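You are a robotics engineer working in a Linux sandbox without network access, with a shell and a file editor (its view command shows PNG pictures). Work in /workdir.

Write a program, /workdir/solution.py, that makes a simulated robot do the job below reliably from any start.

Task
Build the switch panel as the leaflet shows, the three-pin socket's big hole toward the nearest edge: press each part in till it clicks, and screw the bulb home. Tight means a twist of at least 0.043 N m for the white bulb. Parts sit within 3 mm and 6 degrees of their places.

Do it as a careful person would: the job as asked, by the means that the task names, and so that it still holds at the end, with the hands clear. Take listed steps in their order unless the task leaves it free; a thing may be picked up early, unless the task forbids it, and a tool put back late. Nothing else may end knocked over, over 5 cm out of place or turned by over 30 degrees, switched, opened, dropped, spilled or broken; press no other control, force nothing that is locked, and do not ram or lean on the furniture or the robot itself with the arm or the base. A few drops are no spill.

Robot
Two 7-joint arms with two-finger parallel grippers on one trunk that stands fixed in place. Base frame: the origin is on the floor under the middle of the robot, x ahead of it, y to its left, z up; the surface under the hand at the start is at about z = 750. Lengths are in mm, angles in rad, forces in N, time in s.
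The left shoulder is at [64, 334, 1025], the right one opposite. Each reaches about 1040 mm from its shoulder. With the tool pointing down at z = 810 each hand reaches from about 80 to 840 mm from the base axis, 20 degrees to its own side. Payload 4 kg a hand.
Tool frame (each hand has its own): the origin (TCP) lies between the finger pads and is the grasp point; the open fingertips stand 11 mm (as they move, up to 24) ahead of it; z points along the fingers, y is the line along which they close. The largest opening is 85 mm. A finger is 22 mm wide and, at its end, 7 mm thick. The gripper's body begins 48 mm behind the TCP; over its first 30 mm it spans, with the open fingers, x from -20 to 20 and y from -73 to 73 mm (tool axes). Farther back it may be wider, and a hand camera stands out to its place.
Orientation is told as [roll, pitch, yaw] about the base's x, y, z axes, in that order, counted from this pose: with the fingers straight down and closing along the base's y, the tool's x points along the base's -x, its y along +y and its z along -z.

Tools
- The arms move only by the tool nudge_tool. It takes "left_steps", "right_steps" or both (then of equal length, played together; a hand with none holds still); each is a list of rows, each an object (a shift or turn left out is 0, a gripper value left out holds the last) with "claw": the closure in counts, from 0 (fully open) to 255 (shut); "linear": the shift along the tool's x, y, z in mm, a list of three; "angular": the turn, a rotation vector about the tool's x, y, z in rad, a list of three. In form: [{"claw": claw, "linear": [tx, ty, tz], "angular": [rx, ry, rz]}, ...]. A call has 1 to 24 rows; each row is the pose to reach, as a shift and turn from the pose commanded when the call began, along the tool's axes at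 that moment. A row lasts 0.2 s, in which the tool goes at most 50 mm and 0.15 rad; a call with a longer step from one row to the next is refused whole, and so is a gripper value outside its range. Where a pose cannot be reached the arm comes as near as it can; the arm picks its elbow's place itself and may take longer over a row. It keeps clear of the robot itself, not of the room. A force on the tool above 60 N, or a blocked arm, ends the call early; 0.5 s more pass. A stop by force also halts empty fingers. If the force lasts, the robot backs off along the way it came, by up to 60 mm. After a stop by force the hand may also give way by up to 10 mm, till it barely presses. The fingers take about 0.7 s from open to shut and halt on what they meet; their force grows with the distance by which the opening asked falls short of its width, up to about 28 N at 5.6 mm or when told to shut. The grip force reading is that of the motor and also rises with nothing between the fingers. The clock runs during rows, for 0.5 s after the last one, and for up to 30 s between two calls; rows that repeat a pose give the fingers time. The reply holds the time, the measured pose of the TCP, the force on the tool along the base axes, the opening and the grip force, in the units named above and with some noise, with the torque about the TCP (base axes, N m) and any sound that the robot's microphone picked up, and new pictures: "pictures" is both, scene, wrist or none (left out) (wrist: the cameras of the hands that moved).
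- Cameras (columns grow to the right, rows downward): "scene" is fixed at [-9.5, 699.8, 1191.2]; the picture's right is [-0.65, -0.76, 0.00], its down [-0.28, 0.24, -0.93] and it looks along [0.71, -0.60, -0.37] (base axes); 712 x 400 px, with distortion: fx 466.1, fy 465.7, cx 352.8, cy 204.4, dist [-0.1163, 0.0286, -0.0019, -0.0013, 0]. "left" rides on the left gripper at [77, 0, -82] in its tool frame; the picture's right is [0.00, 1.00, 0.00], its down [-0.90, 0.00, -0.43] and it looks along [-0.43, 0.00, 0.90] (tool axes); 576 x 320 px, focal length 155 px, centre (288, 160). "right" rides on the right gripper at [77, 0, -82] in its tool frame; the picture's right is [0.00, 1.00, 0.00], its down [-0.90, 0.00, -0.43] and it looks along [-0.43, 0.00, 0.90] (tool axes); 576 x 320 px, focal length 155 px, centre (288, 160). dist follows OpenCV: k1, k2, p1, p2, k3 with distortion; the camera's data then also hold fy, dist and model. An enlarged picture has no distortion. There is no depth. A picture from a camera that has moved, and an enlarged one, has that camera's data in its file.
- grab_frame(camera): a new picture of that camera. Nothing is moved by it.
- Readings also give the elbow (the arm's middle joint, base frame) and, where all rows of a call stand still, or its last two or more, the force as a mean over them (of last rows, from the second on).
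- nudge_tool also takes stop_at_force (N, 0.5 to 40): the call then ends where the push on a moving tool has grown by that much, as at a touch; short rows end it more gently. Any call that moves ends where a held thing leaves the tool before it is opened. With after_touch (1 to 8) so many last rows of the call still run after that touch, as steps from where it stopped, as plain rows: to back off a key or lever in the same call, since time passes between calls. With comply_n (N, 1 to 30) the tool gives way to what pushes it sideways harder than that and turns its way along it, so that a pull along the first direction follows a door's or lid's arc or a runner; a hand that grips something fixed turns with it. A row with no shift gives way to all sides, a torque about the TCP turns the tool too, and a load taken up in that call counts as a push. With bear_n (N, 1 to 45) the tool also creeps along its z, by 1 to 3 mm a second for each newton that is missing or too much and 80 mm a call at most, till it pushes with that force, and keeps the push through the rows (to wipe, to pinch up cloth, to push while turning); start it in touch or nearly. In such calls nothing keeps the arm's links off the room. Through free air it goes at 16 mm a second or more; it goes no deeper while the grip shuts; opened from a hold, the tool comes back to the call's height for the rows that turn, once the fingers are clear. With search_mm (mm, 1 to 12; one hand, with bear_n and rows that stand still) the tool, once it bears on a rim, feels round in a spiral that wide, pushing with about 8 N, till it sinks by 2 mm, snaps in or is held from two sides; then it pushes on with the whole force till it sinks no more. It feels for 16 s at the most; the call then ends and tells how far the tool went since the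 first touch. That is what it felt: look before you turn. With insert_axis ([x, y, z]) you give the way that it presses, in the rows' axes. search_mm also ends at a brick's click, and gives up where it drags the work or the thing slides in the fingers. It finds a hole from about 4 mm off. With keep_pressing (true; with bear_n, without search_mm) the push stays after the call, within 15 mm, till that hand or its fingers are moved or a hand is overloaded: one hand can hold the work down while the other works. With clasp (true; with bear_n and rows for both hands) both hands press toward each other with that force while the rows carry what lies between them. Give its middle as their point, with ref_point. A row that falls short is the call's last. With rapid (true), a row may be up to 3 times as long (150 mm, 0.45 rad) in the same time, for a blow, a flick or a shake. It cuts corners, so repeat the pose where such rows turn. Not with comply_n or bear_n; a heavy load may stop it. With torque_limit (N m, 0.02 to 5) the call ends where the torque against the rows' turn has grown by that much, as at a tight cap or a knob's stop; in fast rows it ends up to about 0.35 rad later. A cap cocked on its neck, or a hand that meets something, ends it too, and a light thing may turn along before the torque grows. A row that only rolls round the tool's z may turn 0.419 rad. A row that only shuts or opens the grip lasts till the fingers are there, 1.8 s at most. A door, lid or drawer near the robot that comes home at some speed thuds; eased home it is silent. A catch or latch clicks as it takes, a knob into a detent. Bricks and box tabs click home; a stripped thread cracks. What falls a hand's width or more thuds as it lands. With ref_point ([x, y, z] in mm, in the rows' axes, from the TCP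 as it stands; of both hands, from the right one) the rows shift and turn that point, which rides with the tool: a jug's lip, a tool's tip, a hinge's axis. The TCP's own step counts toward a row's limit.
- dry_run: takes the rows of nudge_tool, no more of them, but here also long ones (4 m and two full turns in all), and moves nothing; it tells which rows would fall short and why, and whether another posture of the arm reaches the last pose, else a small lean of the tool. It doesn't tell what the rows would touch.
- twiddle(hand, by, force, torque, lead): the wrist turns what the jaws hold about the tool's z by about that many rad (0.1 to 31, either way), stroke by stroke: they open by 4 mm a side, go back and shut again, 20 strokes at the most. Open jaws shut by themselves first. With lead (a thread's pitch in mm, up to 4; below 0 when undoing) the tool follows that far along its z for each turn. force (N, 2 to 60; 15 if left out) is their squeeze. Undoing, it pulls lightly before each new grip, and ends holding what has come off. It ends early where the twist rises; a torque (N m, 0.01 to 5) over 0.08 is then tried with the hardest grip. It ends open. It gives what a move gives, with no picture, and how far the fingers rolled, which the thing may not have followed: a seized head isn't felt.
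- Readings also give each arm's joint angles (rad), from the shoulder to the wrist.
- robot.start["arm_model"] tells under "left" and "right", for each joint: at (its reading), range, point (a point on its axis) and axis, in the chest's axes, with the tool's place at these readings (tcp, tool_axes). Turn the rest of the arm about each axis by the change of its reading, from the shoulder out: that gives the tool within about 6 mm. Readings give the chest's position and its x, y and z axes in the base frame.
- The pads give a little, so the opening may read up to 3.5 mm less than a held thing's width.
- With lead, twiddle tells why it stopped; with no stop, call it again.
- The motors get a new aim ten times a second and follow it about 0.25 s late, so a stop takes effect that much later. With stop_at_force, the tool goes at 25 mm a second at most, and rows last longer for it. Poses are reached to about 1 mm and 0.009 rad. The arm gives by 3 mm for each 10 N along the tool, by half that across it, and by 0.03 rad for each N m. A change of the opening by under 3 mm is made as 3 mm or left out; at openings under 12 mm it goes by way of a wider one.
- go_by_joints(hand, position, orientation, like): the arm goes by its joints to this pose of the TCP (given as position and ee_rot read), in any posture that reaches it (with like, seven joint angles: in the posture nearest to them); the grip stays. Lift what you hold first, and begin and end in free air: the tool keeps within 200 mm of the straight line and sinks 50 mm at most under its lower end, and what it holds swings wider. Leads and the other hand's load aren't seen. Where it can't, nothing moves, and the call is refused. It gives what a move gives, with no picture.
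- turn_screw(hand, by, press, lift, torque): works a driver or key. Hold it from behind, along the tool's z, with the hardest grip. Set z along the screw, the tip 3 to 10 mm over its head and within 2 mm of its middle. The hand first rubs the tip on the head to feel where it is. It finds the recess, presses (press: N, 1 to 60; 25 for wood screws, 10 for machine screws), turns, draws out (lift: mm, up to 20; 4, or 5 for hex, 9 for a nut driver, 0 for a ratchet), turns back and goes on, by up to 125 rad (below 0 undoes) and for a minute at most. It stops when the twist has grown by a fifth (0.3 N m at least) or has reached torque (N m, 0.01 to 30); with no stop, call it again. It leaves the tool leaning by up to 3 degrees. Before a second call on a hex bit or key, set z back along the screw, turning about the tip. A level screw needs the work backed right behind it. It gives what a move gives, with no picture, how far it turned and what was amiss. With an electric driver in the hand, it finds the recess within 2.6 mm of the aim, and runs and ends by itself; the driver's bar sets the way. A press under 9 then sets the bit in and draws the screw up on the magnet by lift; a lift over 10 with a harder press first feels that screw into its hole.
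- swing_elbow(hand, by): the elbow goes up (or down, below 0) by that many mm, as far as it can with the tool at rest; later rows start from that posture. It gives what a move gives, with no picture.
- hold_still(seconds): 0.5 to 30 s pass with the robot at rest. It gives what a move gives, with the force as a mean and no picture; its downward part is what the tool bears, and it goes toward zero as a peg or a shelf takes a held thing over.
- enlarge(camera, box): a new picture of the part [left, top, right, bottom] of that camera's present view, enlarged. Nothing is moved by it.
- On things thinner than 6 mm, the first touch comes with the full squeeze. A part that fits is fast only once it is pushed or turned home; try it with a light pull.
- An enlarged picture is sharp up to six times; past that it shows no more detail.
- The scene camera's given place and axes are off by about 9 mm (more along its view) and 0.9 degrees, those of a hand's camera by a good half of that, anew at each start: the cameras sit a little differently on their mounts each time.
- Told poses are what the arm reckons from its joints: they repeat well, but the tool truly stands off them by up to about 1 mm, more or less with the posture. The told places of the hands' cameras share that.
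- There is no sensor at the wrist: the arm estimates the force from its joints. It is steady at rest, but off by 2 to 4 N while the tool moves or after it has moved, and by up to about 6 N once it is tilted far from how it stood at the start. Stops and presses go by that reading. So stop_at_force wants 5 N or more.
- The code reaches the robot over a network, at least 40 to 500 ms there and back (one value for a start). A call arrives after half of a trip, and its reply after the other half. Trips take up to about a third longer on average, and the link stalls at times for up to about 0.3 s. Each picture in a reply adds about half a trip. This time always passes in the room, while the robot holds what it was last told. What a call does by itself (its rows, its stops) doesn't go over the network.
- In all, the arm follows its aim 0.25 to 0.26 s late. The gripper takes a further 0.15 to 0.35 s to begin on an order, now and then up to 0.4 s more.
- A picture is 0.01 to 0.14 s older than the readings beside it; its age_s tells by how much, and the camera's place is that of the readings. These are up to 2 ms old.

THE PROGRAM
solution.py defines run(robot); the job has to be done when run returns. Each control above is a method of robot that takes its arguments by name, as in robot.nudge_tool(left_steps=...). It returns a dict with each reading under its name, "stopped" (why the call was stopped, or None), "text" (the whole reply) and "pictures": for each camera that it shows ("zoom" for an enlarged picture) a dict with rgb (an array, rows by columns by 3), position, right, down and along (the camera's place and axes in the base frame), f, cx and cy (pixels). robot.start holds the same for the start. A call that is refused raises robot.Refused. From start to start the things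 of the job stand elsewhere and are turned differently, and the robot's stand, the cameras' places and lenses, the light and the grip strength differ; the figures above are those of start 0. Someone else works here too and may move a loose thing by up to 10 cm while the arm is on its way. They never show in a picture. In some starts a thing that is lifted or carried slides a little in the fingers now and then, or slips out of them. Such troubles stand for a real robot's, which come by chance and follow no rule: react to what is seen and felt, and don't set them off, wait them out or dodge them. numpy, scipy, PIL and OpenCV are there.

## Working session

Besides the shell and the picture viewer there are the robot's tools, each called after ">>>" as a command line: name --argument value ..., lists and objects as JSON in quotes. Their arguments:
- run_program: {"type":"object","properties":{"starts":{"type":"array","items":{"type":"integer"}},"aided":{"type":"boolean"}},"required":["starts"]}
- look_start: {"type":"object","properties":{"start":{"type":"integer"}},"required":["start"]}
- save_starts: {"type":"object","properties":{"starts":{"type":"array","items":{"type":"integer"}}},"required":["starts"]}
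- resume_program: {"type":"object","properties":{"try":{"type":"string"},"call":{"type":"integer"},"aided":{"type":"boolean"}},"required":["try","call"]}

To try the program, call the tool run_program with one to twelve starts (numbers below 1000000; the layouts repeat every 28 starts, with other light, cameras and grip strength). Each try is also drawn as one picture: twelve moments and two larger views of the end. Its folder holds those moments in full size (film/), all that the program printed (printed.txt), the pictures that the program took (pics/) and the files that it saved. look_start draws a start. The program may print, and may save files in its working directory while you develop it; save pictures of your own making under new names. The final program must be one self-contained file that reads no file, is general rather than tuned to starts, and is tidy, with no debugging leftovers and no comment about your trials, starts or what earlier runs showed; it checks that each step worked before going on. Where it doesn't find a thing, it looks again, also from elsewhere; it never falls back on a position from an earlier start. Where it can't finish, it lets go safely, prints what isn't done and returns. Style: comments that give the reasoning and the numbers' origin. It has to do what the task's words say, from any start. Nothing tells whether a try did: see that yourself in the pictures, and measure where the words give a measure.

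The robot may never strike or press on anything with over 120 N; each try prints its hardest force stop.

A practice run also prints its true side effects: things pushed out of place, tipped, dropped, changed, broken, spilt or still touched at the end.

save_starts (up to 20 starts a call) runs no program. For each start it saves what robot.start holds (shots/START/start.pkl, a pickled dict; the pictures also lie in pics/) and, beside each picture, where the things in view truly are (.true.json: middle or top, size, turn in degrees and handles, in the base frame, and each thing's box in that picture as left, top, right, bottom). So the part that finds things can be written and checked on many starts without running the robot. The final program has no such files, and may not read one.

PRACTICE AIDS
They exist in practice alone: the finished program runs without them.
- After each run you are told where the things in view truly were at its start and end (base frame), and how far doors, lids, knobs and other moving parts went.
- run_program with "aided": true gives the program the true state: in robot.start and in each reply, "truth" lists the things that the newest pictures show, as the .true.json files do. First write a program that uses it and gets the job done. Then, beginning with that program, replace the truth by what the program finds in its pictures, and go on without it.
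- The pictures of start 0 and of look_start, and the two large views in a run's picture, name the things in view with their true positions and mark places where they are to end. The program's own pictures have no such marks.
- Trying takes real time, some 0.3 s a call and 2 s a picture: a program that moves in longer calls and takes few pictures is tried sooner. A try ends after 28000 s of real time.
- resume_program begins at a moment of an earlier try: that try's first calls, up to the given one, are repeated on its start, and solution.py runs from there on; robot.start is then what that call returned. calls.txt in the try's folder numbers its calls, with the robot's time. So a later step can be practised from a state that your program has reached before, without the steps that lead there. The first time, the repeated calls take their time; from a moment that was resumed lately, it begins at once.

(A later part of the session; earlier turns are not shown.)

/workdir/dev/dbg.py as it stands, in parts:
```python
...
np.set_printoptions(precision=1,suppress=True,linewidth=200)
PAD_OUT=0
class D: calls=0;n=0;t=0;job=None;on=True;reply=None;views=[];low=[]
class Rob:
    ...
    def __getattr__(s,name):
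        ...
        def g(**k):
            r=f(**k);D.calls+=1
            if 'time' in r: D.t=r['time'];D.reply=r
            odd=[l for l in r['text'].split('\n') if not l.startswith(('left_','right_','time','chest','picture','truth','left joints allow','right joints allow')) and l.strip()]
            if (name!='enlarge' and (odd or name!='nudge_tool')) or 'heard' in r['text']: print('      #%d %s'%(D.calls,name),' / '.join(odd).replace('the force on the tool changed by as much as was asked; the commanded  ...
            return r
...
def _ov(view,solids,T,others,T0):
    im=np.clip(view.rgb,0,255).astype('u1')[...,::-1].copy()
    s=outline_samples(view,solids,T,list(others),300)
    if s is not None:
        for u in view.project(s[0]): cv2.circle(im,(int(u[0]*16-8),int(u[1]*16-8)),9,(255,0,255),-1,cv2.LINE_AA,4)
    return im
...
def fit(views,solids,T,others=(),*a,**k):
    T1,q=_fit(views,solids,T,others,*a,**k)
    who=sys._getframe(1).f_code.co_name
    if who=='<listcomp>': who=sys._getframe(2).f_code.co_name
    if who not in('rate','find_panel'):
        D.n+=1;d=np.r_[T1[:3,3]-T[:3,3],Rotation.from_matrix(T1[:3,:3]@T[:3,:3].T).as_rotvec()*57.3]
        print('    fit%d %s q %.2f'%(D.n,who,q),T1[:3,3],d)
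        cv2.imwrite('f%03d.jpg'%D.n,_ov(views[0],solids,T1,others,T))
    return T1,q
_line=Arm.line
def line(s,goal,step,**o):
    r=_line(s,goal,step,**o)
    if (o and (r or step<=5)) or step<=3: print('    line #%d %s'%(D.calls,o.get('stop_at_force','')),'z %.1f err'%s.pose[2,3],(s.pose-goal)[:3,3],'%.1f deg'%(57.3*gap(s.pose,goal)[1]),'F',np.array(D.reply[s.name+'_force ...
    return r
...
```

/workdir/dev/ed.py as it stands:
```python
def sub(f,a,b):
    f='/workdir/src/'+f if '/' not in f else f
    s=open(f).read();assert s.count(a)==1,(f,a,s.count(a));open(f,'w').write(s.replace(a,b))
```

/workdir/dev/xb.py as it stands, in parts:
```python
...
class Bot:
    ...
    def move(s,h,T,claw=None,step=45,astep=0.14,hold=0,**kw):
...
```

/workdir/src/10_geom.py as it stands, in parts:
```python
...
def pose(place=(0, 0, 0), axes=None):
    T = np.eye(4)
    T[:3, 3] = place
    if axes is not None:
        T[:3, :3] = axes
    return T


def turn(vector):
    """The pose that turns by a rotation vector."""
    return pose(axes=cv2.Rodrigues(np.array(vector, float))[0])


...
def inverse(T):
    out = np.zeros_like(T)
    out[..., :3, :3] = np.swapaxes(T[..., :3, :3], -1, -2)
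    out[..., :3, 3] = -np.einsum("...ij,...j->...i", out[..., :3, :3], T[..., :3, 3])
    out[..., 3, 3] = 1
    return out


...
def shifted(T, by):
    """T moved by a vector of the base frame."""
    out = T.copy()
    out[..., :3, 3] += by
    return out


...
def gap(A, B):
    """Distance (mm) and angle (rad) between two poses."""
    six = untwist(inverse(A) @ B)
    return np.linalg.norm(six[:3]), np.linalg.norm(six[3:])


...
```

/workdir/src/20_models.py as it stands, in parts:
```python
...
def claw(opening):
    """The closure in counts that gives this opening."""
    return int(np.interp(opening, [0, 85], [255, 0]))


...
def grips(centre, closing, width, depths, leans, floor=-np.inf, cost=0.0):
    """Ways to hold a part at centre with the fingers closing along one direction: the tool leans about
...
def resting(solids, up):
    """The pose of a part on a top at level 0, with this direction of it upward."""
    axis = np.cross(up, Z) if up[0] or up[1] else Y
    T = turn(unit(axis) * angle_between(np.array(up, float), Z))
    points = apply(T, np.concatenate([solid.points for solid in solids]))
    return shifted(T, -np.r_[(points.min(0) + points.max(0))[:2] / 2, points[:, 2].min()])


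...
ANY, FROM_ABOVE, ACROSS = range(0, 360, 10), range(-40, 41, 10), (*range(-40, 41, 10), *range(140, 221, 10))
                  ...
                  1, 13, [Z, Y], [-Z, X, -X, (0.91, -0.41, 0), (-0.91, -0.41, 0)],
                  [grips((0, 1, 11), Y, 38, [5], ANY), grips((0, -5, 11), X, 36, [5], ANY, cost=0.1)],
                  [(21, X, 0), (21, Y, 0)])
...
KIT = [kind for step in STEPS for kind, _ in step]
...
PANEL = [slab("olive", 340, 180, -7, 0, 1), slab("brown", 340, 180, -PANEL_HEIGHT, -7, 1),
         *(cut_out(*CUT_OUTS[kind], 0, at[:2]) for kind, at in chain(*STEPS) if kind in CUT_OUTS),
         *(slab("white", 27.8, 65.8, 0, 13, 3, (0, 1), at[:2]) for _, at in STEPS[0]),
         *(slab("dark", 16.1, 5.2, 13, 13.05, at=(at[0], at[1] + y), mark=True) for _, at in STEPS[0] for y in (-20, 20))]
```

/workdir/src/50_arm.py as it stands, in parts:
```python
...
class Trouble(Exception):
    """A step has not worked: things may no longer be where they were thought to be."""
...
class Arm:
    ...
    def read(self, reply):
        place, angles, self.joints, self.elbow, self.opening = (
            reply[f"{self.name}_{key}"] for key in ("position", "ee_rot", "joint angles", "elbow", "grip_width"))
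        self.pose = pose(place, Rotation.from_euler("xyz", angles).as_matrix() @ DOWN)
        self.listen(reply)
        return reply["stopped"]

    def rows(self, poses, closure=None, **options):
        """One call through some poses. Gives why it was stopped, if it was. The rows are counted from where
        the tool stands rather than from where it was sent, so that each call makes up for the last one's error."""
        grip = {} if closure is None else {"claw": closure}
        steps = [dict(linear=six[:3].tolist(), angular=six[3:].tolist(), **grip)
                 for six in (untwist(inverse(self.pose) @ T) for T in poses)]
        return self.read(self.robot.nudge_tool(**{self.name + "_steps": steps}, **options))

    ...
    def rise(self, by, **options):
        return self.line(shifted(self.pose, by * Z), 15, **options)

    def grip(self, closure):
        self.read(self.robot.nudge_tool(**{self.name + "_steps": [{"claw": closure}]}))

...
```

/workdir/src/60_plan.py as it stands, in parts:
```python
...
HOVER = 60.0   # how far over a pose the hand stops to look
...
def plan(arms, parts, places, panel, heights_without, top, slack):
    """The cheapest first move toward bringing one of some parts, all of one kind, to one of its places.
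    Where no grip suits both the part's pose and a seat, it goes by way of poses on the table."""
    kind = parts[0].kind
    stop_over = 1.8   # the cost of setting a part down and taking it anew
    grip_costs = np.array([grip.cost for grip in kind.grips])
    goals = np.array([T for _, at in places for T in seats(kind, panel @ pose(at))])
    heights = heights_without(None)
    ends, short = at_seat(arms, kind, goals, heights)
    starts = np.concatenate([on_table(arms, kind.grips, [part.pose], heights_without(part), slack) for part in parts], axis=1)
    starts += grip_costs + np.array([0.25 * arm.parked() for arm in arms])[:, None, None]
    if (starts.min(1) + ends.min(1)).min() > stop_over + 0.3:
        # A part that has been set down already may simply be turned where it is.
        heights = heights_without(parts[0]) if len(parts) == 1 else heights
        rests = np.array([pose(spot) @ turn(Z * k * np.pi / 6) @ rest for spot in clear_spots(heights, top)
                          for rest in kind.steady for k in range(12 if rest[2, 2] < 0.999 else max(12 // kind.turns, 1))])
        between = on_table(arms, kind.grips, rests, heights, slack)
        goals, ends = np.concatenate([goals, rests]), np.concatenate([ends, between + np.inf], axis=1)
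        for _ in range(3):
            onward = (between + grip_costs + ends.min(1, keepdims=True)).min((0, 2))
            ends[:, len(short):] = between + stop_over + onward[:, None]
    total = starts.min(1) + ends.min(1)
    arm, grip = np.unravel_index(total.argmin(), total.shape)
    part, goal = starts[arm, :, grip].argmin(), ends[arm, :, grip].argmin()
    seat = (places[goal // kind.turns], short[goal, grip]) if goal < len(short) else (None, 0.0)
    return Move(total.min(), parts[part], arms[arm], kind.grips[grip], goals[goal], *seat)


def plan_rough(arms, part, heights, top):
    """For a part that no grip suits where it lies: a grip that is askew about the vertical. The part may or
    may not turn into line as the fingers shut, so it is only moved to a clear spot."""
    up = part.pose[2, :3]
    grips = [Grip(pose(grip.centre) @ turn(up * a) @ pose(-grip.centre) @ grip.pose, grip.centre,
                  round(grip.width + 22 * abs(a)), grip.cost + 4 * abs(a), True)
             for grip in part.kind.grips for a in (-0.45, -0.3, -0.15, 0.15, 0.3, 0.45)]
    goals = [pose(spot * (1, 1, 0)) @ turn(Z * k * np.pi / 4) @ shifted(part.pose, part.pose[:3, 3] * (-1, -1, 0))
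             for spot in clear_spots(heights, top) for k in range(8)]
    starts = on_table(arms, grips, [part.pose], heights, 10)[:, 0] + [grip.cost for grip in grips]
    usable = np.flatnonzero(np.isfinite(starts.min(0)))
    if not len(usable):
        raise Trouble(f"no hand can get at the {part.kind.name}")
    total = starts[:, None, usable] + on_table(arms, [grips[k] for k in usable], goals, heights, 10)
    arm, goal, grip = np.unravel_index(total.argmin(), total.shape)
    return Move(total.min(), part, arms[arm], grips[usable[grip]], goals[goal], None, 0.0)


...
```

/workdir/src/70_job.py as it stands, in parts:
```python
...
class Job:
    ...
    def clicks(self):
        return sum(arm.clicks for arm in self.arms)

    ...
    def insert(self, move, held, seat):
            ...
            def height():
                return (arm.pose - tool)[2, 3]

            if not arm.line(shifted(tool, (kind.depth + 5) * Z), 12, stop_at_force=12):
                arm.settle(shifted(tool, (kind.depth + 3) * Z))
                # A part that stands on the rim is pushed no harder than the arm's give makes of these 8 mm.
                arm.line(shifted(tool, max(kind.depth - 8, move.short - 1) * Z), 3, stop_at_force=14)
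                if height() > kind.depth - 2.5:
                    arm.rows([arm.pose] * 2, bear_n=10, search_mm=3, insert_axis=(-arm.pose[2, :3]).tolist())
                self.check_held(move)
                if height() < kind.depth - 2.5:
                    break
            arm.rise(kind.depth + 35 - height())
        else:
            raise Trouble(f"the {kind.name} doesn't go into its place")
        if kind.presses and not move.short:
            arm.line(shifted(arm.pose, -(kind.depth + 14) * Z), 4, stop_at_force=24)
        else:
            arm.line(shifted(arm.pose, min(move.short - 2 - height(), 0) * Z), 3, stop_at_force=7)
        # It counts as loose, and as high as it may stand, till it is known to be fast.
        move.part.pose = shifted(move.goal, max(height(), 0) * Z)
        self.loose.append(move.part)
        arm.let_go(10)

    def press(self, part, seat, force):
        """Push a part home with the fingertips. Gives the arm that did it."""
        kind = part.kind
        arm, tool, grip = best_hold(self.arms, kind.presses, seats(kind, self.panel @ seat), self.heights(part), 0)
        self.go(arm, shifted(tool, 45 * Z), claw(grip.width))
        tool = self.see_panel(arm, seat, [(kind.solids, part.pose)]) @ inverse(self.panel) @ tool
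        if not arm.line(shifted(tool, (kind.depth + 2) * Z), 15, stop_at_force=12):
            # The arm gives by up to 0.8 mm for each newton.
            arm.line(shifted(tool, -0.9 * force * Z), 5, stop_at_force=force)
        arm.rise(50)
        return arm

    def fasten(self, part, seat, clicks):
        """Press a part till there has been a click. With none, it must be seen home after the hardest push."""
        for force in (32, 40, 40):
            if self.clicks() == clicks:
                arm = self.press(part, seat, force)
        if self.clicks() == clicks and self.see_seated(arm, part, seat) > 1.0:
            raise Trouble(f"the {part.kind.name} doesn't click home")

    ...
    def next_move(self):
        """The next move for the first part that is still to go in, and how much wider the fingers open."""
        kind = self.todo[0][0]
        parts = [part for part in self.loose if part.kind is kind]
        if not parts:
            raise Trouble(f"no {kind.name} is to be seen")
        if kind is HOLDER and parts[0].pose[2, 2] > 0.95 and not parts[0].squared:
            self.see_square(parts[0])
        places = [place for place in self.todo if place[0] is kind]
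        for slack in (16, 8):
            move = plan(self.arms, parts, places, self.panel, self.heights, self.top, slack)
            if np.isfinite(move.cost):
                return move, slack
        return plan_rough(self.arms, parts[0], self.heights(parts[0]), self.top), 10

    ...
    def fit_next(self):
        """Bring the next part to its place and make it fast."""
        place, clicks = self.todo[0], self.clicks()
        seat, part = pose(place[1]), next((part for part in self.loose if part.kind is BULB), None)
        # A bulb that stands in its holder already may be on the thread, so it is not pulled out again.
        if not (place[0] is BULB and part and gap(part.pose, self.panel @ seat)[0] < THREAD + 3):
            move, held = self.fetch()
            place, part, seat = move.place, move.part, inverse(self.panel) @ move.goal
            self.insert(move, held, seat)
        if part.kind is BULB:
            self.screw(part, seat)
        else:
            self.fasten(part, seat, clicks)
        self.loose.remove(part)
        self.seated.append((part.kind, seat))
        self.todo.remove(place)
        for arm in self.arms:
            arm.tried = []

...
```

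```bash
cd /workdir && cat dev/ed.py && ls runs/020_start0/pics | head -5 && cat > /tmp/e.py <<'E'
exec(open('dev/ed.py').read())
sub('50_arm.py','''    def grip(self, closure):''','''    def bear(self, force, **options):
        """Push straight down with a force for 2 s."""
        self.rows([self.pose] * 10, bear_n=force, insert_axis=(-self.pose[2, :3]).tolist(), **options)

    def push(self, force):
        """The arm gives most at its shoulder, so it would push outward with half the force as well, which jams
        a part in its slot. So it gives way sideways."""
        self.bear(force, comply_n=3)

    def grip(self, closure):''')
sub('70_job.py','''arm.rows([arm.pose] * 2, bear_n=10, search_mm=3, insert_axis=(-arm.pose[2, :3]).tolist())''','''arm.bear(10, search_mm=3)''')
sub('70_job.py','''            arm.line(shifted(arm.pose, -(kind.depth + 14) * Z), 4, stop_at_force=24)
''','''            arm.push(20)   # with more, the part slides in the fingers
''')
sub('70_job.py','''        if not arm.line(shifted(tool, (kind.depth + 2) * Z), 15, stop_at_force=12):
            # The arm gives by up to 0.8 mm for each newton.
            arm.line(shifted(tool, -0.9 * force * Z), 5, stop_at_force=force)
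''','''        if not arm.line(shifted(tool, (kind.depth + 2) * Z), 15, stop_at_force=12):
            arm.line(tool, 4, stop_at_force=6)
        arm.push(force)
''')
sub('70_job.py','for force in (32, 40, 40):','for force in (30, 38, 45):')
sub('70_job.py','''        if not parts:
            raise Trouble(f"no {kind.name} is to be seen")
''','''        if not parts:
            raise Trouble(f"no {kind.name} is to be seen")
        # One that has been left on the panel may be in the others' way.
        parts = [part for part in parts if part.pose[2, 3] > self.panel[2, 3] - 5][:1] or parts
''')
sub('70_job.py','''        place, clicks = self.todo[0], self.clicks()
''','''        place = self.todo[0]
''')
sub('70_job.py','''            place, part, seat = move.place, move.part, inverse(self.panel) @ move.goal
''','''            place, part, seat, clicks = move.place, move.part, inverse(self.panel) @ move.goal, self.clicks()
''')
sub('60_plan.py','''    heights = heights_without(None)
''','''    heights = heights_without(parts[0] if len(parts) == 1 else None)
''')
sub('60_plan.py','''        # A part that has been set down already may simply be turned where it is.
        heights = heights_without(parts[0]) if len(parts) == 1 else heights
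''','')
sub('60_plan.py','''    goals = [pose(spot * (1, 1, 0)) @ turn(Z * k * np.pi / 4) @ shifted(part.pose, part.pose[:3, 3] * (-1, -1, 0))
             for spot in clear_spots(heights, top) for k in range(8)]
''','''    goals = [pose(spot) @ turn(Z * k * np.pi / 4) @ resting(part.kind.solids, up)
             for spot in clear_spots(heights, top) for k in range(8)]
''')
sub('20_models.py','[grips((0, 1, 11), Y, 38, [5], ANY), grips((0, -5, 11), X, 36, [5], ANY, cost=0.1)]','[grips((0, 1, 11), Y, 38, (1.5, 5), ANY), grips((0, -5, 11), X, 36, (1.5, 5), ANY, cost=0.1)]')
E
python3 /tmp/e.py && python3 - <<'E'
s=open('/workdir/dev/dbg.py').read()
s=s.replace("""if not l.startswith(('left_',""","""if not l.startswith(('stops so far','left_',""")
s=s.replace("""        cv2.imwrite('f%03d.jpg'%D.n,_ov(views[0],solids,T1,others,T))
""","""        cv2.imwrite('f%03d.jpg'%D.n,_ov(views[0],solids,T1,others,T))
        D.recs.append(dict(n=D.n,who=who,views=[v.rec for v in views],solids=_nm(solids),T=T,others=[(_nm(s),U) for s,U in others],a=a,k=k,T1=T1,q=q))
        pickle.dump(D.recs,open('fits.pkl','wb'))
""")
s=s.replace("_line=Arm.line\n","""def _nm(s):
    if s is PANEL: return 'panel'
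    return next((k.name for k in KIT if k.solids is s),None)
D.recs=[]
_look=Arm.look
def look(s,p,span):
    v=_look(s,p,span);v.rec=(D.calls,s.name,s.gains,s.lens,s.mount,s.opening);return v
Arm.look=look
_bear=Arm.bear
def bear(s,force,**o):
    z=s.pose.copy();_bear(s,force,**o);print('    bear #%d'%D.calls,force,list(o),'z %.1f d'%s.pose[2,3],(s.pose-z)[:3,3],'%.1f deg'%(57.3*gap(s.pose,z)[1]),'F',np.array(D.reply[s.name+'_force']),'w',s.opening)
Arm.bear=bear
_lg=Arm.let_go
def let_go(s,slack):
    z=s.pose.copy();s.load=None;s.grip(claw(s.opening+slack));d=(s.pose-z)[:3,3]
    if np.abs(d).max()>1.5: print('    letgo jumped',d)
    s.rise(HOVER)
Arm.let_go=let_go
_line=Arm.line
""",1)
s=s.replace("'heard' in r['text']: print","'heard' in r['text']: print").replace("(odd or name!='nudge_tool')","(odd or name not in('nudge_tool','swing_elbow'))")
s=s.replace("PAD_OUT=0","PAD_OUT=1450")
open('/workdir/dev/dbg.py','w').write(s)
E
sh dev/mk.sh dev/dbg.py; sed -n '/def resting/,/^$/p' src/20_models.py
```

```text
def sub(f,a,b):
    f='/workdir/src/'+f if '/' not in f else f
    s=open(f).read();assert s.count(a)==1,(f,a,s.count(a));open(f,'w').write(s.replace(a,b))
000_left.json
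000_left.png
000_right.json
000_right.png
000_scene.json
def resting(solids, up):
    """The pose of a part on a top at level 0, with this direction of it upward."""
    axis = np.cross(up, Z) if up[0] or up[1] else Y
    T = turn(unit(axis) * angle_between(np.array(up, float), Z))
    points = apply(T, np.concatenate([solid.points for solid in solids]))
    return shifted(T, -np.r_[(points.min(0) + points.max(0))[:2] / 2, points[:, 2].min()])
```

>>> run_program --starts '[0,4,5,6,7,8,9,10,11,12,14,15]' --aided true

```text
start 0: the program ran to its end; ended at 1259 s after 677 calls; force stops 0; side effects: none; picture: runs/023_start0/film.png
truly, at the start (base frame, mm): switch panel box middle [698.0, 60.0, 777.0], turned -90.0 degrees; white switch middle [458.0, 104.0, 762.0], turned -46.0 degrees; white switch middle [719.0, 396.0, 762.0], turned -73.0 degrees; white switch middle [634.0, 473.0, 762.0], turned -135.0 degrees; white switch middle [877.0, 332.0, 762.0], turned -20.0 degrees; white switch middle [430.0, 363.0, 762.0], turned 84.0 degrees; white switch middle [652.0, 318.0, 762.0], turned 116.0 degrees; porcelain fuse middle [840.0, 46.0, 762.0], turned -67.0 degrees; porcelain fuse middle [767.0, 307.0, 762.0], turned 42.0 degrees; porcelain fuse middle [869.0, 458.0, 762.0], turned -20.0 degrees; red indicator middle [401.0, -237.0, 762.0], turned -31.0 degrees; two-pin socket middle [606.0, -321.0, 762.0], turned 104.0 degrees; three-pin socket middle [672.0, -197.0, 762.0], turned 169.0 degrees; fan regulator middle [540.0, 73.0, 767.0], turned -48.0 degrees; batten holder middle [599.0, -168.0, 772.0], turned 82.0 degrees; blue knob middle [873.0, -225.0, 758.0], turned -101.0 degrees
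truly, at the end (base frame, mm): switch panel box middle [697.0, 60.0, 777.0], turned -90.0 degrees; white switch middle [652.0, 125.0, 791.0], turned -91.0 degrees; white switch middle [652.0, 5.0, 791.0], turned 91.0 degrees; white switch middle [652.0, 85.0, 791.0], turned -90.0 degrees; white switch middle [652.0, 205.0, 791.0], turned 90.0 degrees; white switch middle [652.0, 45.0, 791.0], turned 90.0 degrees; white switch middle [652.0, 165.0, 791.0], turned 91.0 degrees; porcelain fuse middle [739.0, 206.0, 811.0], turned 90.0 degrees; porcelain fuse middle [739.0, 122.0, 811.0], turned 90.0 degrees; porcelain fuse middle [739.0, 164.0, 811.0], turned 90.0 degrees; red indicator middle [652.0, -35.0, 791.0], turned 91.0 degrees; two-pin socket middle [652.0, -80.0, 788.0], turned 90.0 degrees; three-pin socket middle [739.0, 70.0, 788.0], turned -90.0 degrees; fan regulator middle [740.0, 8.0, 794.0], turned -90.0 degrees; batten holder middle [740.0, -66.0, 802.0], turned 0.0 degrees; blue knob middle [740.0, 8.0, 809.0], turned -72.0 degrees
.4 deg F [ 0.9  0.4 -0.7] w 43.2
    line #658  z 887.4 err [ 0.2 -1.1  0.7] 0.4 deg F [ 0.   1.5 -1. ] w 43.2
    line #659 14 z 875.8 err [-0.3  0.5  0.1] 0.3 deg F [ 0.4  1.3 -2. ] w 43.2
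    line #660 7 z 873.0 err [ 0.2 -0.2  2.6] 0.2 deg F [-0.3  1.   2. ] w 43.2
    letgo jumped [ 0.1  0.4 -2.7]
    fit135 see_panel q 0.99 [697.9  60.8 791.8] [ 0.  -0.2 -0.2 -0.   0.  -0.2]
    fit136 see_seated q 1.00 [740.  -65.2 811.5] [ 0.  -0.  -1.8  0.2  0.4  0. ]
    fit137 see_panel q 0.98 [697.8  60.8 791.8] [-0.  -0.2 -0.2 -0.   0.  -0.2]
    line #669  z 869.7 err [-0.2  0.2  1.2] 0.3 deg F [-1.3 -0.7 -2.3] w 65.2
      #670 twiddle fingers rolled: 11.851 / strokes: 8 / stopped: the twist at the wrist rose to the torque asked for
      #671 twiddle fingers rolled: 0.035 / strokes: 2 / stopped: the twist at the wrist rose to the torque asked for
    fit138 see_panel q 0.99 [697.8  60.8 791.8] [-0.  -0.2 -0.2 -0.   0.  -0.1]
    fit139 see_seated q 1.00 [740.  -65.2 804.3] [ 0.  -0.  -0.8  0.2  0.4 -0. ]
The panel is built.
real 1815
..........................................................................................................................................................................................................................................................................................................................................................................................................................................................................................................................................................................................................................................................................................................................................................................................................................................................................................................................................................................................................................................................................................................................................................................................................................................................................................................................................................................................................................................................................................................

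start 4: the program ran to its end; ended at 1249 s after 542 calls; force stops 1, the hardest at 60 N; side effects: none; picture: runs/023_start4/film.png
truly, at the start (base frame, mm): switch panel box middle [598.0, -90.0, 777.0], turned -90.0 degrees; white switch middle [461.0, -72.0, 762.0], turned -16.0 degrees; white switch middle [342.0, 102.0, 762.0], turned -13.0 degrees; white switch middle [760.0, 324.0, 762.0], turned -58.0 degrees; white switch middle [420.0, 49.0, 762.0], turned 116.0 degrees; white switch middle [504.0, 253.0, 762.0], turned -170.0 degrees; white switch middle [522.0, 184.0, 762.0], turned 114.0 degrees; porcelain fuse middle [551.0, 341.0, 762.0], turned 139.0 degrees; porcelain fuse middle [597.0, 195.0, 762.0], turned -10.0 degrees; porcelain fuse middle [753.0, 174.0, 762.0], turned 57.0 degrees; red indicator middle [356.0, -135.0, 762.0], turned 107.0 degrees; two-pin socket middle [504.0, -497.0, 762.0], turned -95.0 degrees; three-pin socket middle [847.0, -374.0, 762.0], turned -18.0 degrees; fan regulator middle [741.0, -169.0, 767.0], turned 121.0 degrees; batten holder middle [496.0, -348.0, 772.0], turned 158.0 degrees; blue knob middle [385.0, -70.0, 758.0], turned -163.0 degrees
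truly, at the end (base frame, mm): switch panel box middle [598.0, -90.0, 777.0], turned -90.0 degrees; white switch middle [552.0, -105.0, 791.0], turned -90.0 degrees; white switch middle [552.0, 15.0, 791.0], turned 90.0 degrees; white switch middle [552.0, 55.0, 791.0], turned 90.0 degrees; white switch middle [552.0, -25.0, 791.0], turned -90.0 degrees; white switch middle [552.0, -145.0, 791.0], turned 91.0 degrees; white switch middle [552.0, -65.0, 791.0], turned -90.0 degrees; porcelain fuse middle [640.0, 14.0, 811.0], turned 90.0 degrees; porcelain fuse middle [640.0, 56.0, 811.0], turned 90.0 degrees; porcelain fuse middle [640.0, -28.0, 811.0], turned 90.0 degrees; red indicator middle [553.0, -185.0, 790.0], turned 90.0 degrees; two-pin socket middle [552.0, -230.0, 788.0], turned 90.0 degrees; three-pin socket middle [640.0, -80.0, 788.0], turned -90.0 degrees; fan regulator middle [640.0, -142.0, 794.0], turned 90.0 degrees; batten holder middle [640.0, -216.0, 802.0], turned 1.0 degrees; blue knob middle [640.0, -142.0, 809.0], turned 108.0 degrees
23  z 887.2 err [-0.2 -0.  -0.2] 0.5 deg F [ 1.  -0.2  1.2] w 43.2
    line #524 14 z 876.0 err [ 0.   0.1 -0.4] 0.5 deg F [0.6 0.1 1.2] w 43.2
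    line #525 7 z 872.7 err [ 0.1 -0.2  1.6] 0.1 deg F [-0.1  0.1  3.8] w 43.2
    fit108 see_panel q 0.97 [598.2 -90.5 791.9] [-0.  -0.3 -0.1  0.  -0.1  0.1]
    fit109 see_seated q 0.98 [ 640.6 -216.4  812.7] [ 0.   0.   0.  -0.2  0.9  0. ]
    fit110 see_panel q 0.98 [598.2 -90.5 791.8] [-0.  -0.3 -0.2  0.  -0.   0.1]
    line #533  z 870.2 err [ 0.5 -0.5  0.5] 0.4 deg F [-0.4  1.1  0.4] w 65.3
    line #534  z 869.4 err [-0.1  0.6 -0.3] 0.4 deg F [0.7 1.5 0.3] w 65.3
      #535 twiddle fingers rolled: 12.531 / strokes: 7 / stopped: the twist at the wrist rose to the torque asked for
      #536 twiddle fingers rolled: 0.035 / strokes: 2 / stopped: the twist at the wrist rose to the torque asked for
    fit111 see_panel q 0.98 [598.5 -90.3 792.1] [ 0.3 -0.1  0.1 -0.  -0.   0.1]
    fit112 see_seated q 1.00 [ 640.9 -216.2  805.8] [ 0.   0.  -2.3 -0.1  0.9 -0. ]
The panel is built.
real 1656
..........................................................................................................................................................................................................................................................................................................................................................................................................................................................................................................................................................................................................................................................................................................................................................................................................................................................................................................................................................................................................................................................................................................................................................................................................................................................................................................................................................................................................................................................................................................

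start 5: the program ran to its end; ended at 1161 s after 586 calls; force stops 0; side effects: none; picture: runs/023_start5/film.png
truly, at the start (base frame, mm): switch panel box middle [648.0, 60.0, 777.0], turned -90.0 degrees; white switch middle [599.0, 278.0, 762.0], turned -158.0 degrees; white switch middle [546.0, 367.0, 762.0], turned -54.0 degrees; white switch middle [691.0, 424.0, 762.0], turned -109.0 degrees; white switch middle [862.0, 360.0, 762.0], turned 146.0 degrees; white switch middle [521.0, 459.0, 762.0], turned 135.0 degrees; white switch middle [782.0, 198.0, 762.0], turned -26.0 degrees; porcelain fuse middle [508.0, 209.0, 762.0], turned 111.0 degrees; porcelain fuse middle [408.0, 361.0, 762.0], turned 36.0 degrees; porcelain fuse middle [695.0, 316.0, 762.0], turned -64.0 degrees; red indicator middle [732.0, -369.0, 762.0], turned -57.0 degrees; two-pin socket middle [673.0, -256.0, 762.0], turned 170.0 degrees; three-pin socket middle [512.0, 8.0, 762.0], turned 5.0 degrees; fan regulator middle [876.0, -267.0, 767.0], turned -178.0 degrees; batten holder middle [468.0, -225.0, 772.0], turned 124.0 degrees; blue knob middle [782.0, 47.0, 758.0], turned 133.0 degrees
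truly, at the end (base frame, mm): switch panel box middle [648.0, 60.0, 777.0], turned -90.0 degrees; white switch middle [603.0, 165.0, 791.0], turned 90.0 degrees; white switch middle [603.0, 45.0, 791.0], turned 90.0 degrees; white switch middle [603.0, 85.0, 791.0], turned -91.0 degrees; white switch middle [603.0, 125.0, 791.0], turned -90.0 degrees; white switch middle [603.0, 5.0, 791.0], turned 90.0 degrees; white switch middle [603.0, 205.0, 791.0], turned 90.0 degrees; porcelain fuse middle [690.0, 164.0, 811.0], turned 90.0 degrees; porcelain fuse middle [690.0, 206.0, 811.0], turned 90.0 degrees; porcelain fuse middle [690.0, 122.0, 811.0], turned 90.0 degrees; red indicator middle [603.0, -35.0, 791.0], turned -90.0 degrees; two-pin socket middle [602.0, -80.0, 788.0], turned 90.0 degrees; three-pin socket middle [690.0, 70.0, 788.0], turned -90.0 degrees; fan regulator middle [690.0, 8.0, 794.0], turned -90.0 degrees; batten holder middle [690.0, -66.0, 802.0], turned 91.0 degrees; blue knob middle [690.0, 8.0, 809.0], turned 162.0 degrees
 [0.4 0.4 0.6] 0.3 deg F [0.4 1.  2. ] w 44.4
    line #567  z 885.8 err [-0.8 -0.6 -0.8] 0.3 deg F [0.2 0.  2.2] w 44.4
    line #568 14 z 875.8 err [0.9 0.2 0.2] 0.5 deg F [1.5 1.1 1.3] w 44.4
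    line #569 7 z 872.3 err [-0.9  0.   2. ] 0.1 deg F [0.8 0.  2.5] w 44.4
    letgo jumped [ 0.8  0.3 -1.9]
    fit119 see_panel q 0.95 [647.7  60.3 791.5] [-0.5 -0.3 -0.5  0.  -0.1  0. ]
    fit120 see_seated q 0.99 [689.7 -65.7 812.7] [ 0.   0.   0.  -0.1  0.9  0. ]
    fit121 see_panel q 0.96 [647.7  60.2 791.5] [-0.5 -0.3 -0.5  0.  -0.1  0. ]
    line #578  z 869.6 err [ 0.1  0.1 -0.1] 0.1 deg F [-0.3  1.5 -1.2] w 65.2
      #579 twiddle fingers rolled: 12.27 / strokes: 7 / stopped: the twist at the wrist rose to the torque asked for
      #580 twiddle fingers rolled: 0.035 / strokes: 2 / stopped: the twist at the wrist rose to the torque asked for
    fit122 see_panel q 0.96 [647.6  60.2 791.4] [-0.6 -0.4 -0.6  0.  -0.1  0. ]
    fit123 see_seated q 1.00 [689.6 -65.8 805.5] [ 0.   0.  -1.1 -0.2  1.   0. ]
The panel is built.
real 1546
..........................................................................................................................................................................................................................................................................................................................................................................................................................................................................................................................................................................................................................................................................................................................................................................................................................................................................................................................................................................................................................................................................................................................................................................................................................................................................................................................................................................................................................................................................................................

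start 6: the program ran to its end; ended at 1660 s after 907 calls; force stops 1, the hardest at 60 N; side effects: none; picture: runs/023_start6/film.png
truly, at the start (base frame, mm): switch panel box middle [588.0, 51.0, 777.0], turned -91.0 degrees; white switch middle [393.0, 94.0, 762.0], turned -171.0 degrees; white switch middle [671.0, 366.0, 762.0], turned 177.0 degrees; white switch middle [439.0, 181.0, 762.0], turned 76.0 degrees; white switch middle [741.0, -11.0, 762.0], turned 1.0 degrees; white switch middle [730.0, 183.0, 762.0], turned -153.0 degrees; white switch middle [556.0, 460.0, 762.0], turned -102.0 degrees; porcelain fuse middle [704.0, 282.0, 762.0], turned 155.0 degrees; porcelain fuse middle [603.0, 362.0, 762.0], turned 77.0 degrees; porcelain fuse middle [557.0, 280.0, 762.0], turned 93.0 degrees; red indicator middle [751.0, -302.0, 762.0], turned 153.0 degrees; two-pin socket middle [753.0, -99.0, 762.0], turned 47.0 degrees; three-pin socket middle [416.0, -320.0, 762.0], turned 4.0 degrees; fan regulator middle [578.0, -188.0, 767.0], turned 74.0 degrees; batten holder middle [675.0, -383.0, 772.0], turned -153.0 degrees; blue knob middle [461.0, 91.0, 758.0], turned 104.0 degrees
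truly, at the end (base frame, mm): switch panel box middle [587.0, 52.0, 777.0], turned -91.0 degrees; white switch middle [541.0, 37.0, 791.0], turned -91.0 degrees; white switch middle [542.0, 117.0, 791.0], turned -90.0 degrees; white switch middle [543.0, 197.0, 791.0], turned 89.0 degrees; white switch middle [543.0, 157.0, 791.0], turned 90.0 degrees; white switch middle [542.0, 77.0, 791.0], turned -91.0 degrees; white switch middle [540.0, -3.0, 792.0], turned 89.0 degrees; porcelain fuse middle [630.0, 155.0, 811.0], turned 89.0 degrees; porcelain fuse middle [630.0, 113.0, 811.0], turned -91.0 degrees; porcelain fuse middle [631.0, 197.0, 811.0], turned -91.0 degrees; red indicator middle [540.0, -43.0, 790.0], turned -90.0 degrees; two-pin socket middle [540.0, -88.0, 788.0], turned 89.0 degrees; three-pin socket middle [629.0, 61.0, 788.0], turned -91.0 degrees; fan regulator middle [629.0, -1.0, 794.0], turned -90.0 degrees; batten holder middle [628.0, -75.0, 802.0], turned 90.0 degrees; blue knob middle [629.0, -1.0, 809.0], turned 178.0 degrees
0.   0.  -0.   0. ]
  SURVEY #747 1 missing ['black plug'] low []
  NEW []
Looking again: no black plug is to be seen
    fit156 check_panel q 0.97 [586.8  51.9 792. ] [-0.  -0.1 -0.  -0.  -0.  -0. ]
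  SURVEY #779 1 missing ['black plug'] low []
  NEW []
Looking again: no black plug is to be seen
    fit157 check_panel q 0.97 [586.9  51.9 792. ] [ 0.1  0.1 -0.   0.  -0.  -0. ]
  SURVEY #811 1 missing ['black plug'] low []
  NEW []
Looking again: no black plug is to be seen
    fit158 check_panel q 0.96 [586.9  51.9 792. ] [-0.  -0.1 -0.  -0.  -0.  -0. ]
  SURVEY #843 1 missing ['black plug'] low []
  NEW []
Looking again: no black plug is to be seen
    fit159 check_panel q 0.97 [586.9  51.9 792. ] [ 0.  0. -0.  0. -0.  0.]
  SURVEY #875 1 missing ['black plug'] low []
  NEW []
Looking again: no black plug is to be seen
    fit160 check_panel q 0.95 [586.8  52.1 792. ] [-0.   0.2 -0.   0.  -0.   0. ]
  SURVEY #907 1 missing ['black plug'] low []
  NEW []
Looking again: no black plug is to be seen
Not done: black plug, bulb
real 2210
..........................................................................................................................................................................................................................................................................................................................................................................................................................................................................................................................................................................................................................................................................................................................................................................................................................................................................................................................................................................................................................................................................................................................................................................................................................................................................................................................................................................................................................................................................................................

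start 7: the program ran to its end; ended at 599 s after 386 calls; force stops 0; side effects: none; picture: runs/023_start7/film.png
truly, at the start (base frame, mm): switch panel box middle [443.0, -24.0, 777.0], turned 84.0 degrees; white switch middle [626.0, 274.0, 762.0], turned 116.0 degrees; white switch middle [599.0, 207.0, 762.0], turned -98.0 degrees; white switch middle [539.0, 291.0, 762.0], turned -32.0 degrees; white switch middle [667.0, 140.0, 762.0], turned 8.0 degrees; white switch middle [636.0, 41.0, 762.0], turned -122.0 degrees; white switch middle [472.0, 283.0, 762.0], turned -177.0 degrees; porcelain fuse middle [703.0, 365.0, 762.0], turned -54.0 degrees; porcelain fuse middle [731.0, 253.0, 762.0], turned -19.0 degrees; porcelain fuse middle [728.0, 29.0, 762.0], turned 17.0 degrees; red indicator middle [624.0, -350.0, 762.0], turned -174.0 degrees; two-pin socket middle [636.0, -142.0, 762.0], turned 22.0 degrees; three-pin socket middle [553.0, -391.0, 762.0], turned 176.0 degrees; fan regulator middle [518.0, -469.0, 767.0], turned 86.0 degrees; batten holder middle [379.0, -375.0, 772.0], turned 153.0 degrees; blue knob middle [551.0, -251.0, 758.0], turned -132.0 degrees
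truly, at the end (base frame, mm): switch panel box middle [443.0, -24.0, 777.0], turned 84.0 degrees; white switch middle [626.0, 274.0, 762.0], turned 116.0 degrees; white switch middle [599.0, 207.0, 762.0], turned -98.0 degrees; white switch middle [539.0, 291.0, 762.0], turned -32.0 degrees; white switch middle [667.0, 140.0, 762.0], turned 8.0 degrees; white switch middle [636.0, 41.0, 762.0], turned -122.0 degrees; white switch middle [472.0, 283.0, 762.0], turned -177.0 degrees; porcelain fuse middle [394.0, -81.0, 811.0], turned 84.0 degrees; porcelain fuse middle [390.0, -123.0, 811.0], turned 84.0 degrees; porcelain fuse middle [385.0, -164.0, 811.0], turned 84.0 degrees; red indicator middle [624.0, -350.0, 762.0], turned -174.0 degrees; two-pin socket middle [636.0, -142.0, 762.0], turned 22.0 degrees; three-pin socket middle [401.0, -6.0, 804.0], turned -81.0 degrees; fan regulator middle [518.0, -469.0, 767.0], turned 86.0 degrees; batten holder middle [379.0, -375.0, 772.0], turned 153.0 degrees; blue knob middle [551.0, -251.0, 758.0], turned -132.0 degrees
cket', [195.0, 19.0, 774.0], 0.34)]
  NEW []
Looking again: no hand can get at the three-pin socket
    fit31 check_panel q 0.74 [442.8 -23.8 792. ] [-0.  -0.1 -0.  -0.  -0.   0. ]
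  SURVEY #322 15 missing [] low []
  NEW [('three-pin socket', [368.0, 7.0, 766.0], 1.0)]
Looking again: no hand can get at the three-pin socket
    fit32 check_panel q 0.73 [442.7 -23.9 792. ] [-0.1 -0.1 -0.  -0.  -0.  -0. ]
  SURVEY #354 15 missing [] low [('three-pin socket', [368.0, 7.0, 766.0], 0.42)]
  NEW []
Looking again: no hand can get at the three-pin socket
    fit33 check_panel q 0.73 [442.6 -23.9 792. ] [-0.1  0.1 -0.  -0.  -0.  -0. ]
  SURVEY #386 15 missing [] low [('three-pin socket', [195.0, 9.0, 774.0], 0.33)]
  NEW [('three-pin socket', [195.0, 9.0, 774.0], 0.52)]
Looking again: no hand can get at the three-pin socket
Not done: three-pin socket, batten holder, fan regulator, white switch, white switch, white switch, white switch, white switch, white switch, two-pin socket, red indicator, blue knob, green plug, black plug, bulb
real 779
..........................................................................................................................................................................................................................................................................................................................................................................................................................................................................................................................................................................................................................................................................................................................................................................................................................................................................................................................................................................................................................................................................................................................................................................................................................................................................................................................................................................................................................................................................................................

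start 8: the program ran to its end; ended at 1105 s after 547 calls; force stops 0; side effects: none; picture: runs/023_start8/film.png
truly, at the start (base frame, mm): switch panel box middle [578.0, -49.0, 777.0], turned -88.0 degrees; white switch middle [399.0, 158.0, 762.0], turned 104.0 degrees; white switch middle [535.0, 353.0, 762.0], turned -114.0 degrees; white switch middle [460.0, 328.0, 762.0], turned 12.0 degrees; white switch middle [782.0, 239.0, 762.0], turned 38.0 degrees; white switch middle [702.0, 286.0, 762.0], turned -90.0 degrees; white switch middle [774.0, 319.0, 762.0], turned -169.0 degrees; porcelain fuse middle [580.0, 233.0, 762.0], turned 42.0 degrees; porcelain fuse middle [701.0, 211.0, 762.0], turned -85.0 degrees; porcelain fuse middle [846.0, 271.0, 762.0], turned 2.0 degrees; red indicator middle [543.0, -275.0, 762.0], turned 113.0 degrees; two-pin socket middle [481.0, -384.0, 762.0], turned -168.0 degrees; three-pin socket middle [445.0, -294.0, 762.0], turned 72.0 degrees; fan regulator middle [384.0, 14.0, 767.0], turned -114.0 degrees; batten holder middle [554.0, -359.0, 772.0], turned 109.0 degrees; blue knob middle [763.0, -324.0, 758.0], turned -81.0 degrees
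truly, at the end (base frame, mm): switch panel box middle [578.0, -49.0, 777.0], turned -88.0 degrees; white switch middle [530.0, 14.0, 791.0], turned -88.0 degrees; white switch middle [533.0, -66.0, 791.0], turned 92.0 degrees; white switch middle [529.0, 54.0, 791.0], turned 92.0 degrees; white switch middle [534.0, -106.0, 791.0], turned 92.0 degrees; white switch middle [528.0, 94.0, 791.0], turned 92.0 degrees; white switch middle [532.0, -26.0, 791.0], turned 92.0 degrees; porcelain fuse middle [615.0, 98.0, 811.0], turned -89.0 degrees; porcelain fuse middle [617.0, 56.0, 811.0], turned 92.0 degrees; porcelain fuse middle [618.0, 14.0, 811.0], turned 92.0 degrees; red indicator middle [535.0, -146.0, 790.0], turned -88.0 degrees; two-pin socket middle [536.0, -190.0, 788.0], turned -88.0 degrees; three-pin socket middle [620.0, -38.0, 788.0], turned -88.0 degrees; fan regulator middle [622.0, -100.0, 794.0], turned -88.0 degrees; batten holder middle [624.0, -174.0, 802.0], turned 2.0 degrees; blue knob middle [622.0, -100.0, 809.0], turned -139.0 degrees
deg F [-0.5 -2.4 -1.1] w 43.6
    line #529 14 z 876.7 err [0.2 0.  0.1] 0.2 deg F [-0.2 -1.9 -0.1] w 43.6
    line #530 7 z 873.5 err [ 0.  -0.2  2.2] 0.1 deg F [-1.4 -2.3  3.5] w 43.2
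    letgo jumped [ 0.1  0.3 -2.1]
    fit111 see_panel q 0.97 [577.5 -48.5 791.6] [-0.4  0.1 -0.4  0.  -0.1 -0. ]
    fit112 see_seated q 1.00 [ 623.4 -173.2  812.9] [ 0.   0.  -0.  -0.3  1.1  0. ]
    fit113 see_panel q 0.96 [577.6 -48.5 791.6] [-0.3  0.2 -0.4  0.  -0.1 -0. ]
    line #538  z 870.3 err [-0.2  0.6  0.4] 0.5 deg F [ 0.8 -1.  -2. ] w 65.7
    line #539  z 869.8 err [-0.1  0.4 -0.1] 0.5 deg F [ 0.6 -2.2 -1.9] w 65.7
      #540 twiddle fingers rolled: 12.409 / strokes: 7 / stopped: the twist at the wrist rose to the torque asked for
      #541 twiddle fingers rolled: 0.035 / strokes: 2 / stopped: the twist at the wrist rose to the torque asked for
    fit114 see_panel q 0.97 [577.8 -48.7 791.8] [-0.1 -0.1 -0.2  0.  -0.1 -0. ]
    fit115 see_seated q 1.00 [ 623.7 -173.4  805.7] [ 0.   0.  -3.  -0.2  1.   0. ]
The panel is built.
real 1456
..........................................................................................................................................................................................................................................................................................................................................................................................................................................................................................................................................................................................................................................................................................................................................................................................................................................................................................................................................................................................................................................................................................................................................................................................................................................................................................................................................................................................................................................................................................................

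start 9: the program ran to its end; ended at 1174 s after 513 calls; force stops 0; side effects: none; picture: runs/023_start9/film.png
truly, at the start (base frame, mm): switch panel box middle [659.0, 2.0, 777.0], turned -90.0 degrees; white switch middle [430.0, -62.0, 762.0], turned 166.0 degrees; white switch middle [523.0, 67.0, 762.0], turned 9.0 degrees; white switch middle [727.0, 441.0, 762.0], turned -11.0 degrees; white switch middle [491.0, 339.0, 762.0], turned 100.0 degrees; white switch middle [867.0, 324.0, 762.0], turned 91.0 degrees; white switch middle [464.0, 422.0, 762.0], turned -87.0 degrees; porcelain fuse middle [650.0, 305.0, 762.0], turned -45.0 degrees; porcelain fuse middle [517.0, 203.0, 762.0], turned -26.0 degrees; porcelain fuse middle [777.0, 259.0, 762.0], turned 174.0 degrees; red indicator middle [500.0, -25.0, 762.0], turned -80.0 degrees; two-pin socket middle [541.0, -229.0, 762.0], turned 172.0 degrees; three-pin socket middle [630.0, -356.0, 762.0], turned 19.0 degrees; fan regulator middle [426.0, -279.0, 767.0], turned -78.0 degrees; batten holder middle [831.0, -457.0, 772.0], turned -137.0 degrees; blue knob middle [515.0, -155.0, 758.0], turned -2.0 degrees
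truly, at the end (base frame, mm): switch panel box middle [659.0, 2.0, 777.0], turned -90.0 degrees; white switch middle [614.0, -53.0, 791.0], turned -90.0 degrees; white switch middle [613.0, 67.0, 791.0], turned 90.0 degrees; white switch middle [613.0, 107.0, 791.0], turned 90.0 degrees; white switch middle [613.0, -13.0, 791.0], turned -90.0 degrees; white switch middle [613.0, 27.0, 791.0], turned 90.0 degrees; white switch middle [613.0, 147.0, 791.0], turned 90.0 degrees; porcelain fuse middle [701.0, 148.0, 811.0], turned 90.0 degrees; porcelain fuse middle [701.0, 106.0, 811.0], turned 91.0 degrees; porcelain fuse middle [701.0, 64.0, 811.0], turned 90.0 degrees; red indicator middle [614.0, -93.0, 790.0], turned 91.0 degrees; two-pin socket middle [613.0, -138.0, 788.0], turned 90.0 degrees; three-pin socket middle [701.0, 12.0, 788.0], turned -90.0 degrees; fan regulator middle [701.0, -50.0, 794.0], turned -90.0 degrees; batten holder middle [701.0, -124.0, 802.0], turned -90.0 degrees; blue knob middle [701.0, -50.0, 809.0], turned -64.0 degrees
0.5 deg F [-0.6  0.3  0.9] w 43.6
    line #495 14 z 877.1 err [-0.2 -0.1  0.7] 0.3 deg F [ 0.2  0.2 -0.3] w 43.6
    line #496 7 z 872.8 err [0.1 0.3 1.7] 0.1 deg F [-1.5 -0.2  4.6] w 43.2
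    letgo jumped [ 0.   0.1 -2.1]
    fit110 see_panel q 0.98 [657.7   2.9 791.2] [-0.8 -0.  -0.8  0.  -0.1 -0. ]
    fit111 see_seated q 1.00 [ 700.2 -122.9  812.1] [ 0.   0.  -0.6  0.   0.8 -0. ]
    fit112 see_panel q 0.98 [657.7   3.  791.3] [-0.8  0.  -0.7  0.  -0.1 -0. ]
    line #504  z 869.8 err [-0.2 -0.5  0.7] 0.5 deg F [ 0.6  1.8 -0.5] w 65.7
    line #505  z 868.8 err [ 0.3  0.4 -0.3] 0.3 deg F [0.  1.7 0. ] w 65.7
      #506 twiddle fingers rolled: 12.27 / strokes: 7 / stopped: the twist at the wrist rose to the torque asked for
      #507 twiddle fingers rolled: 0.035 / strokes: 2 / stopped: the twist at the wrist rose to the torque asked for
    fit113 see_panel q 0.98 [657.7   3.1 791.3] [-0.7  0.2 -0.7  0.  -0.1 -0. ]
    fit114 see_seated q 1.00 [ 700.2 -122.8  804.9] [ 0.   0.  -1.6  0.   0.9 -0. ]
The panel is built.
real 1571
..........................................................................................................................................................................................................................................................................................................................................................................................................................................................................................................................................................................................................................................................................................................................................................................................................................................................................................................................................................................................................................................................................................................................................................................................................................................................................................................................................................................................................................................................................................................

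start 10: the program ran to its end; ended at 924 s after 469 calls; force stops 0; side effects: none; picture: runs/023_start10/film.png
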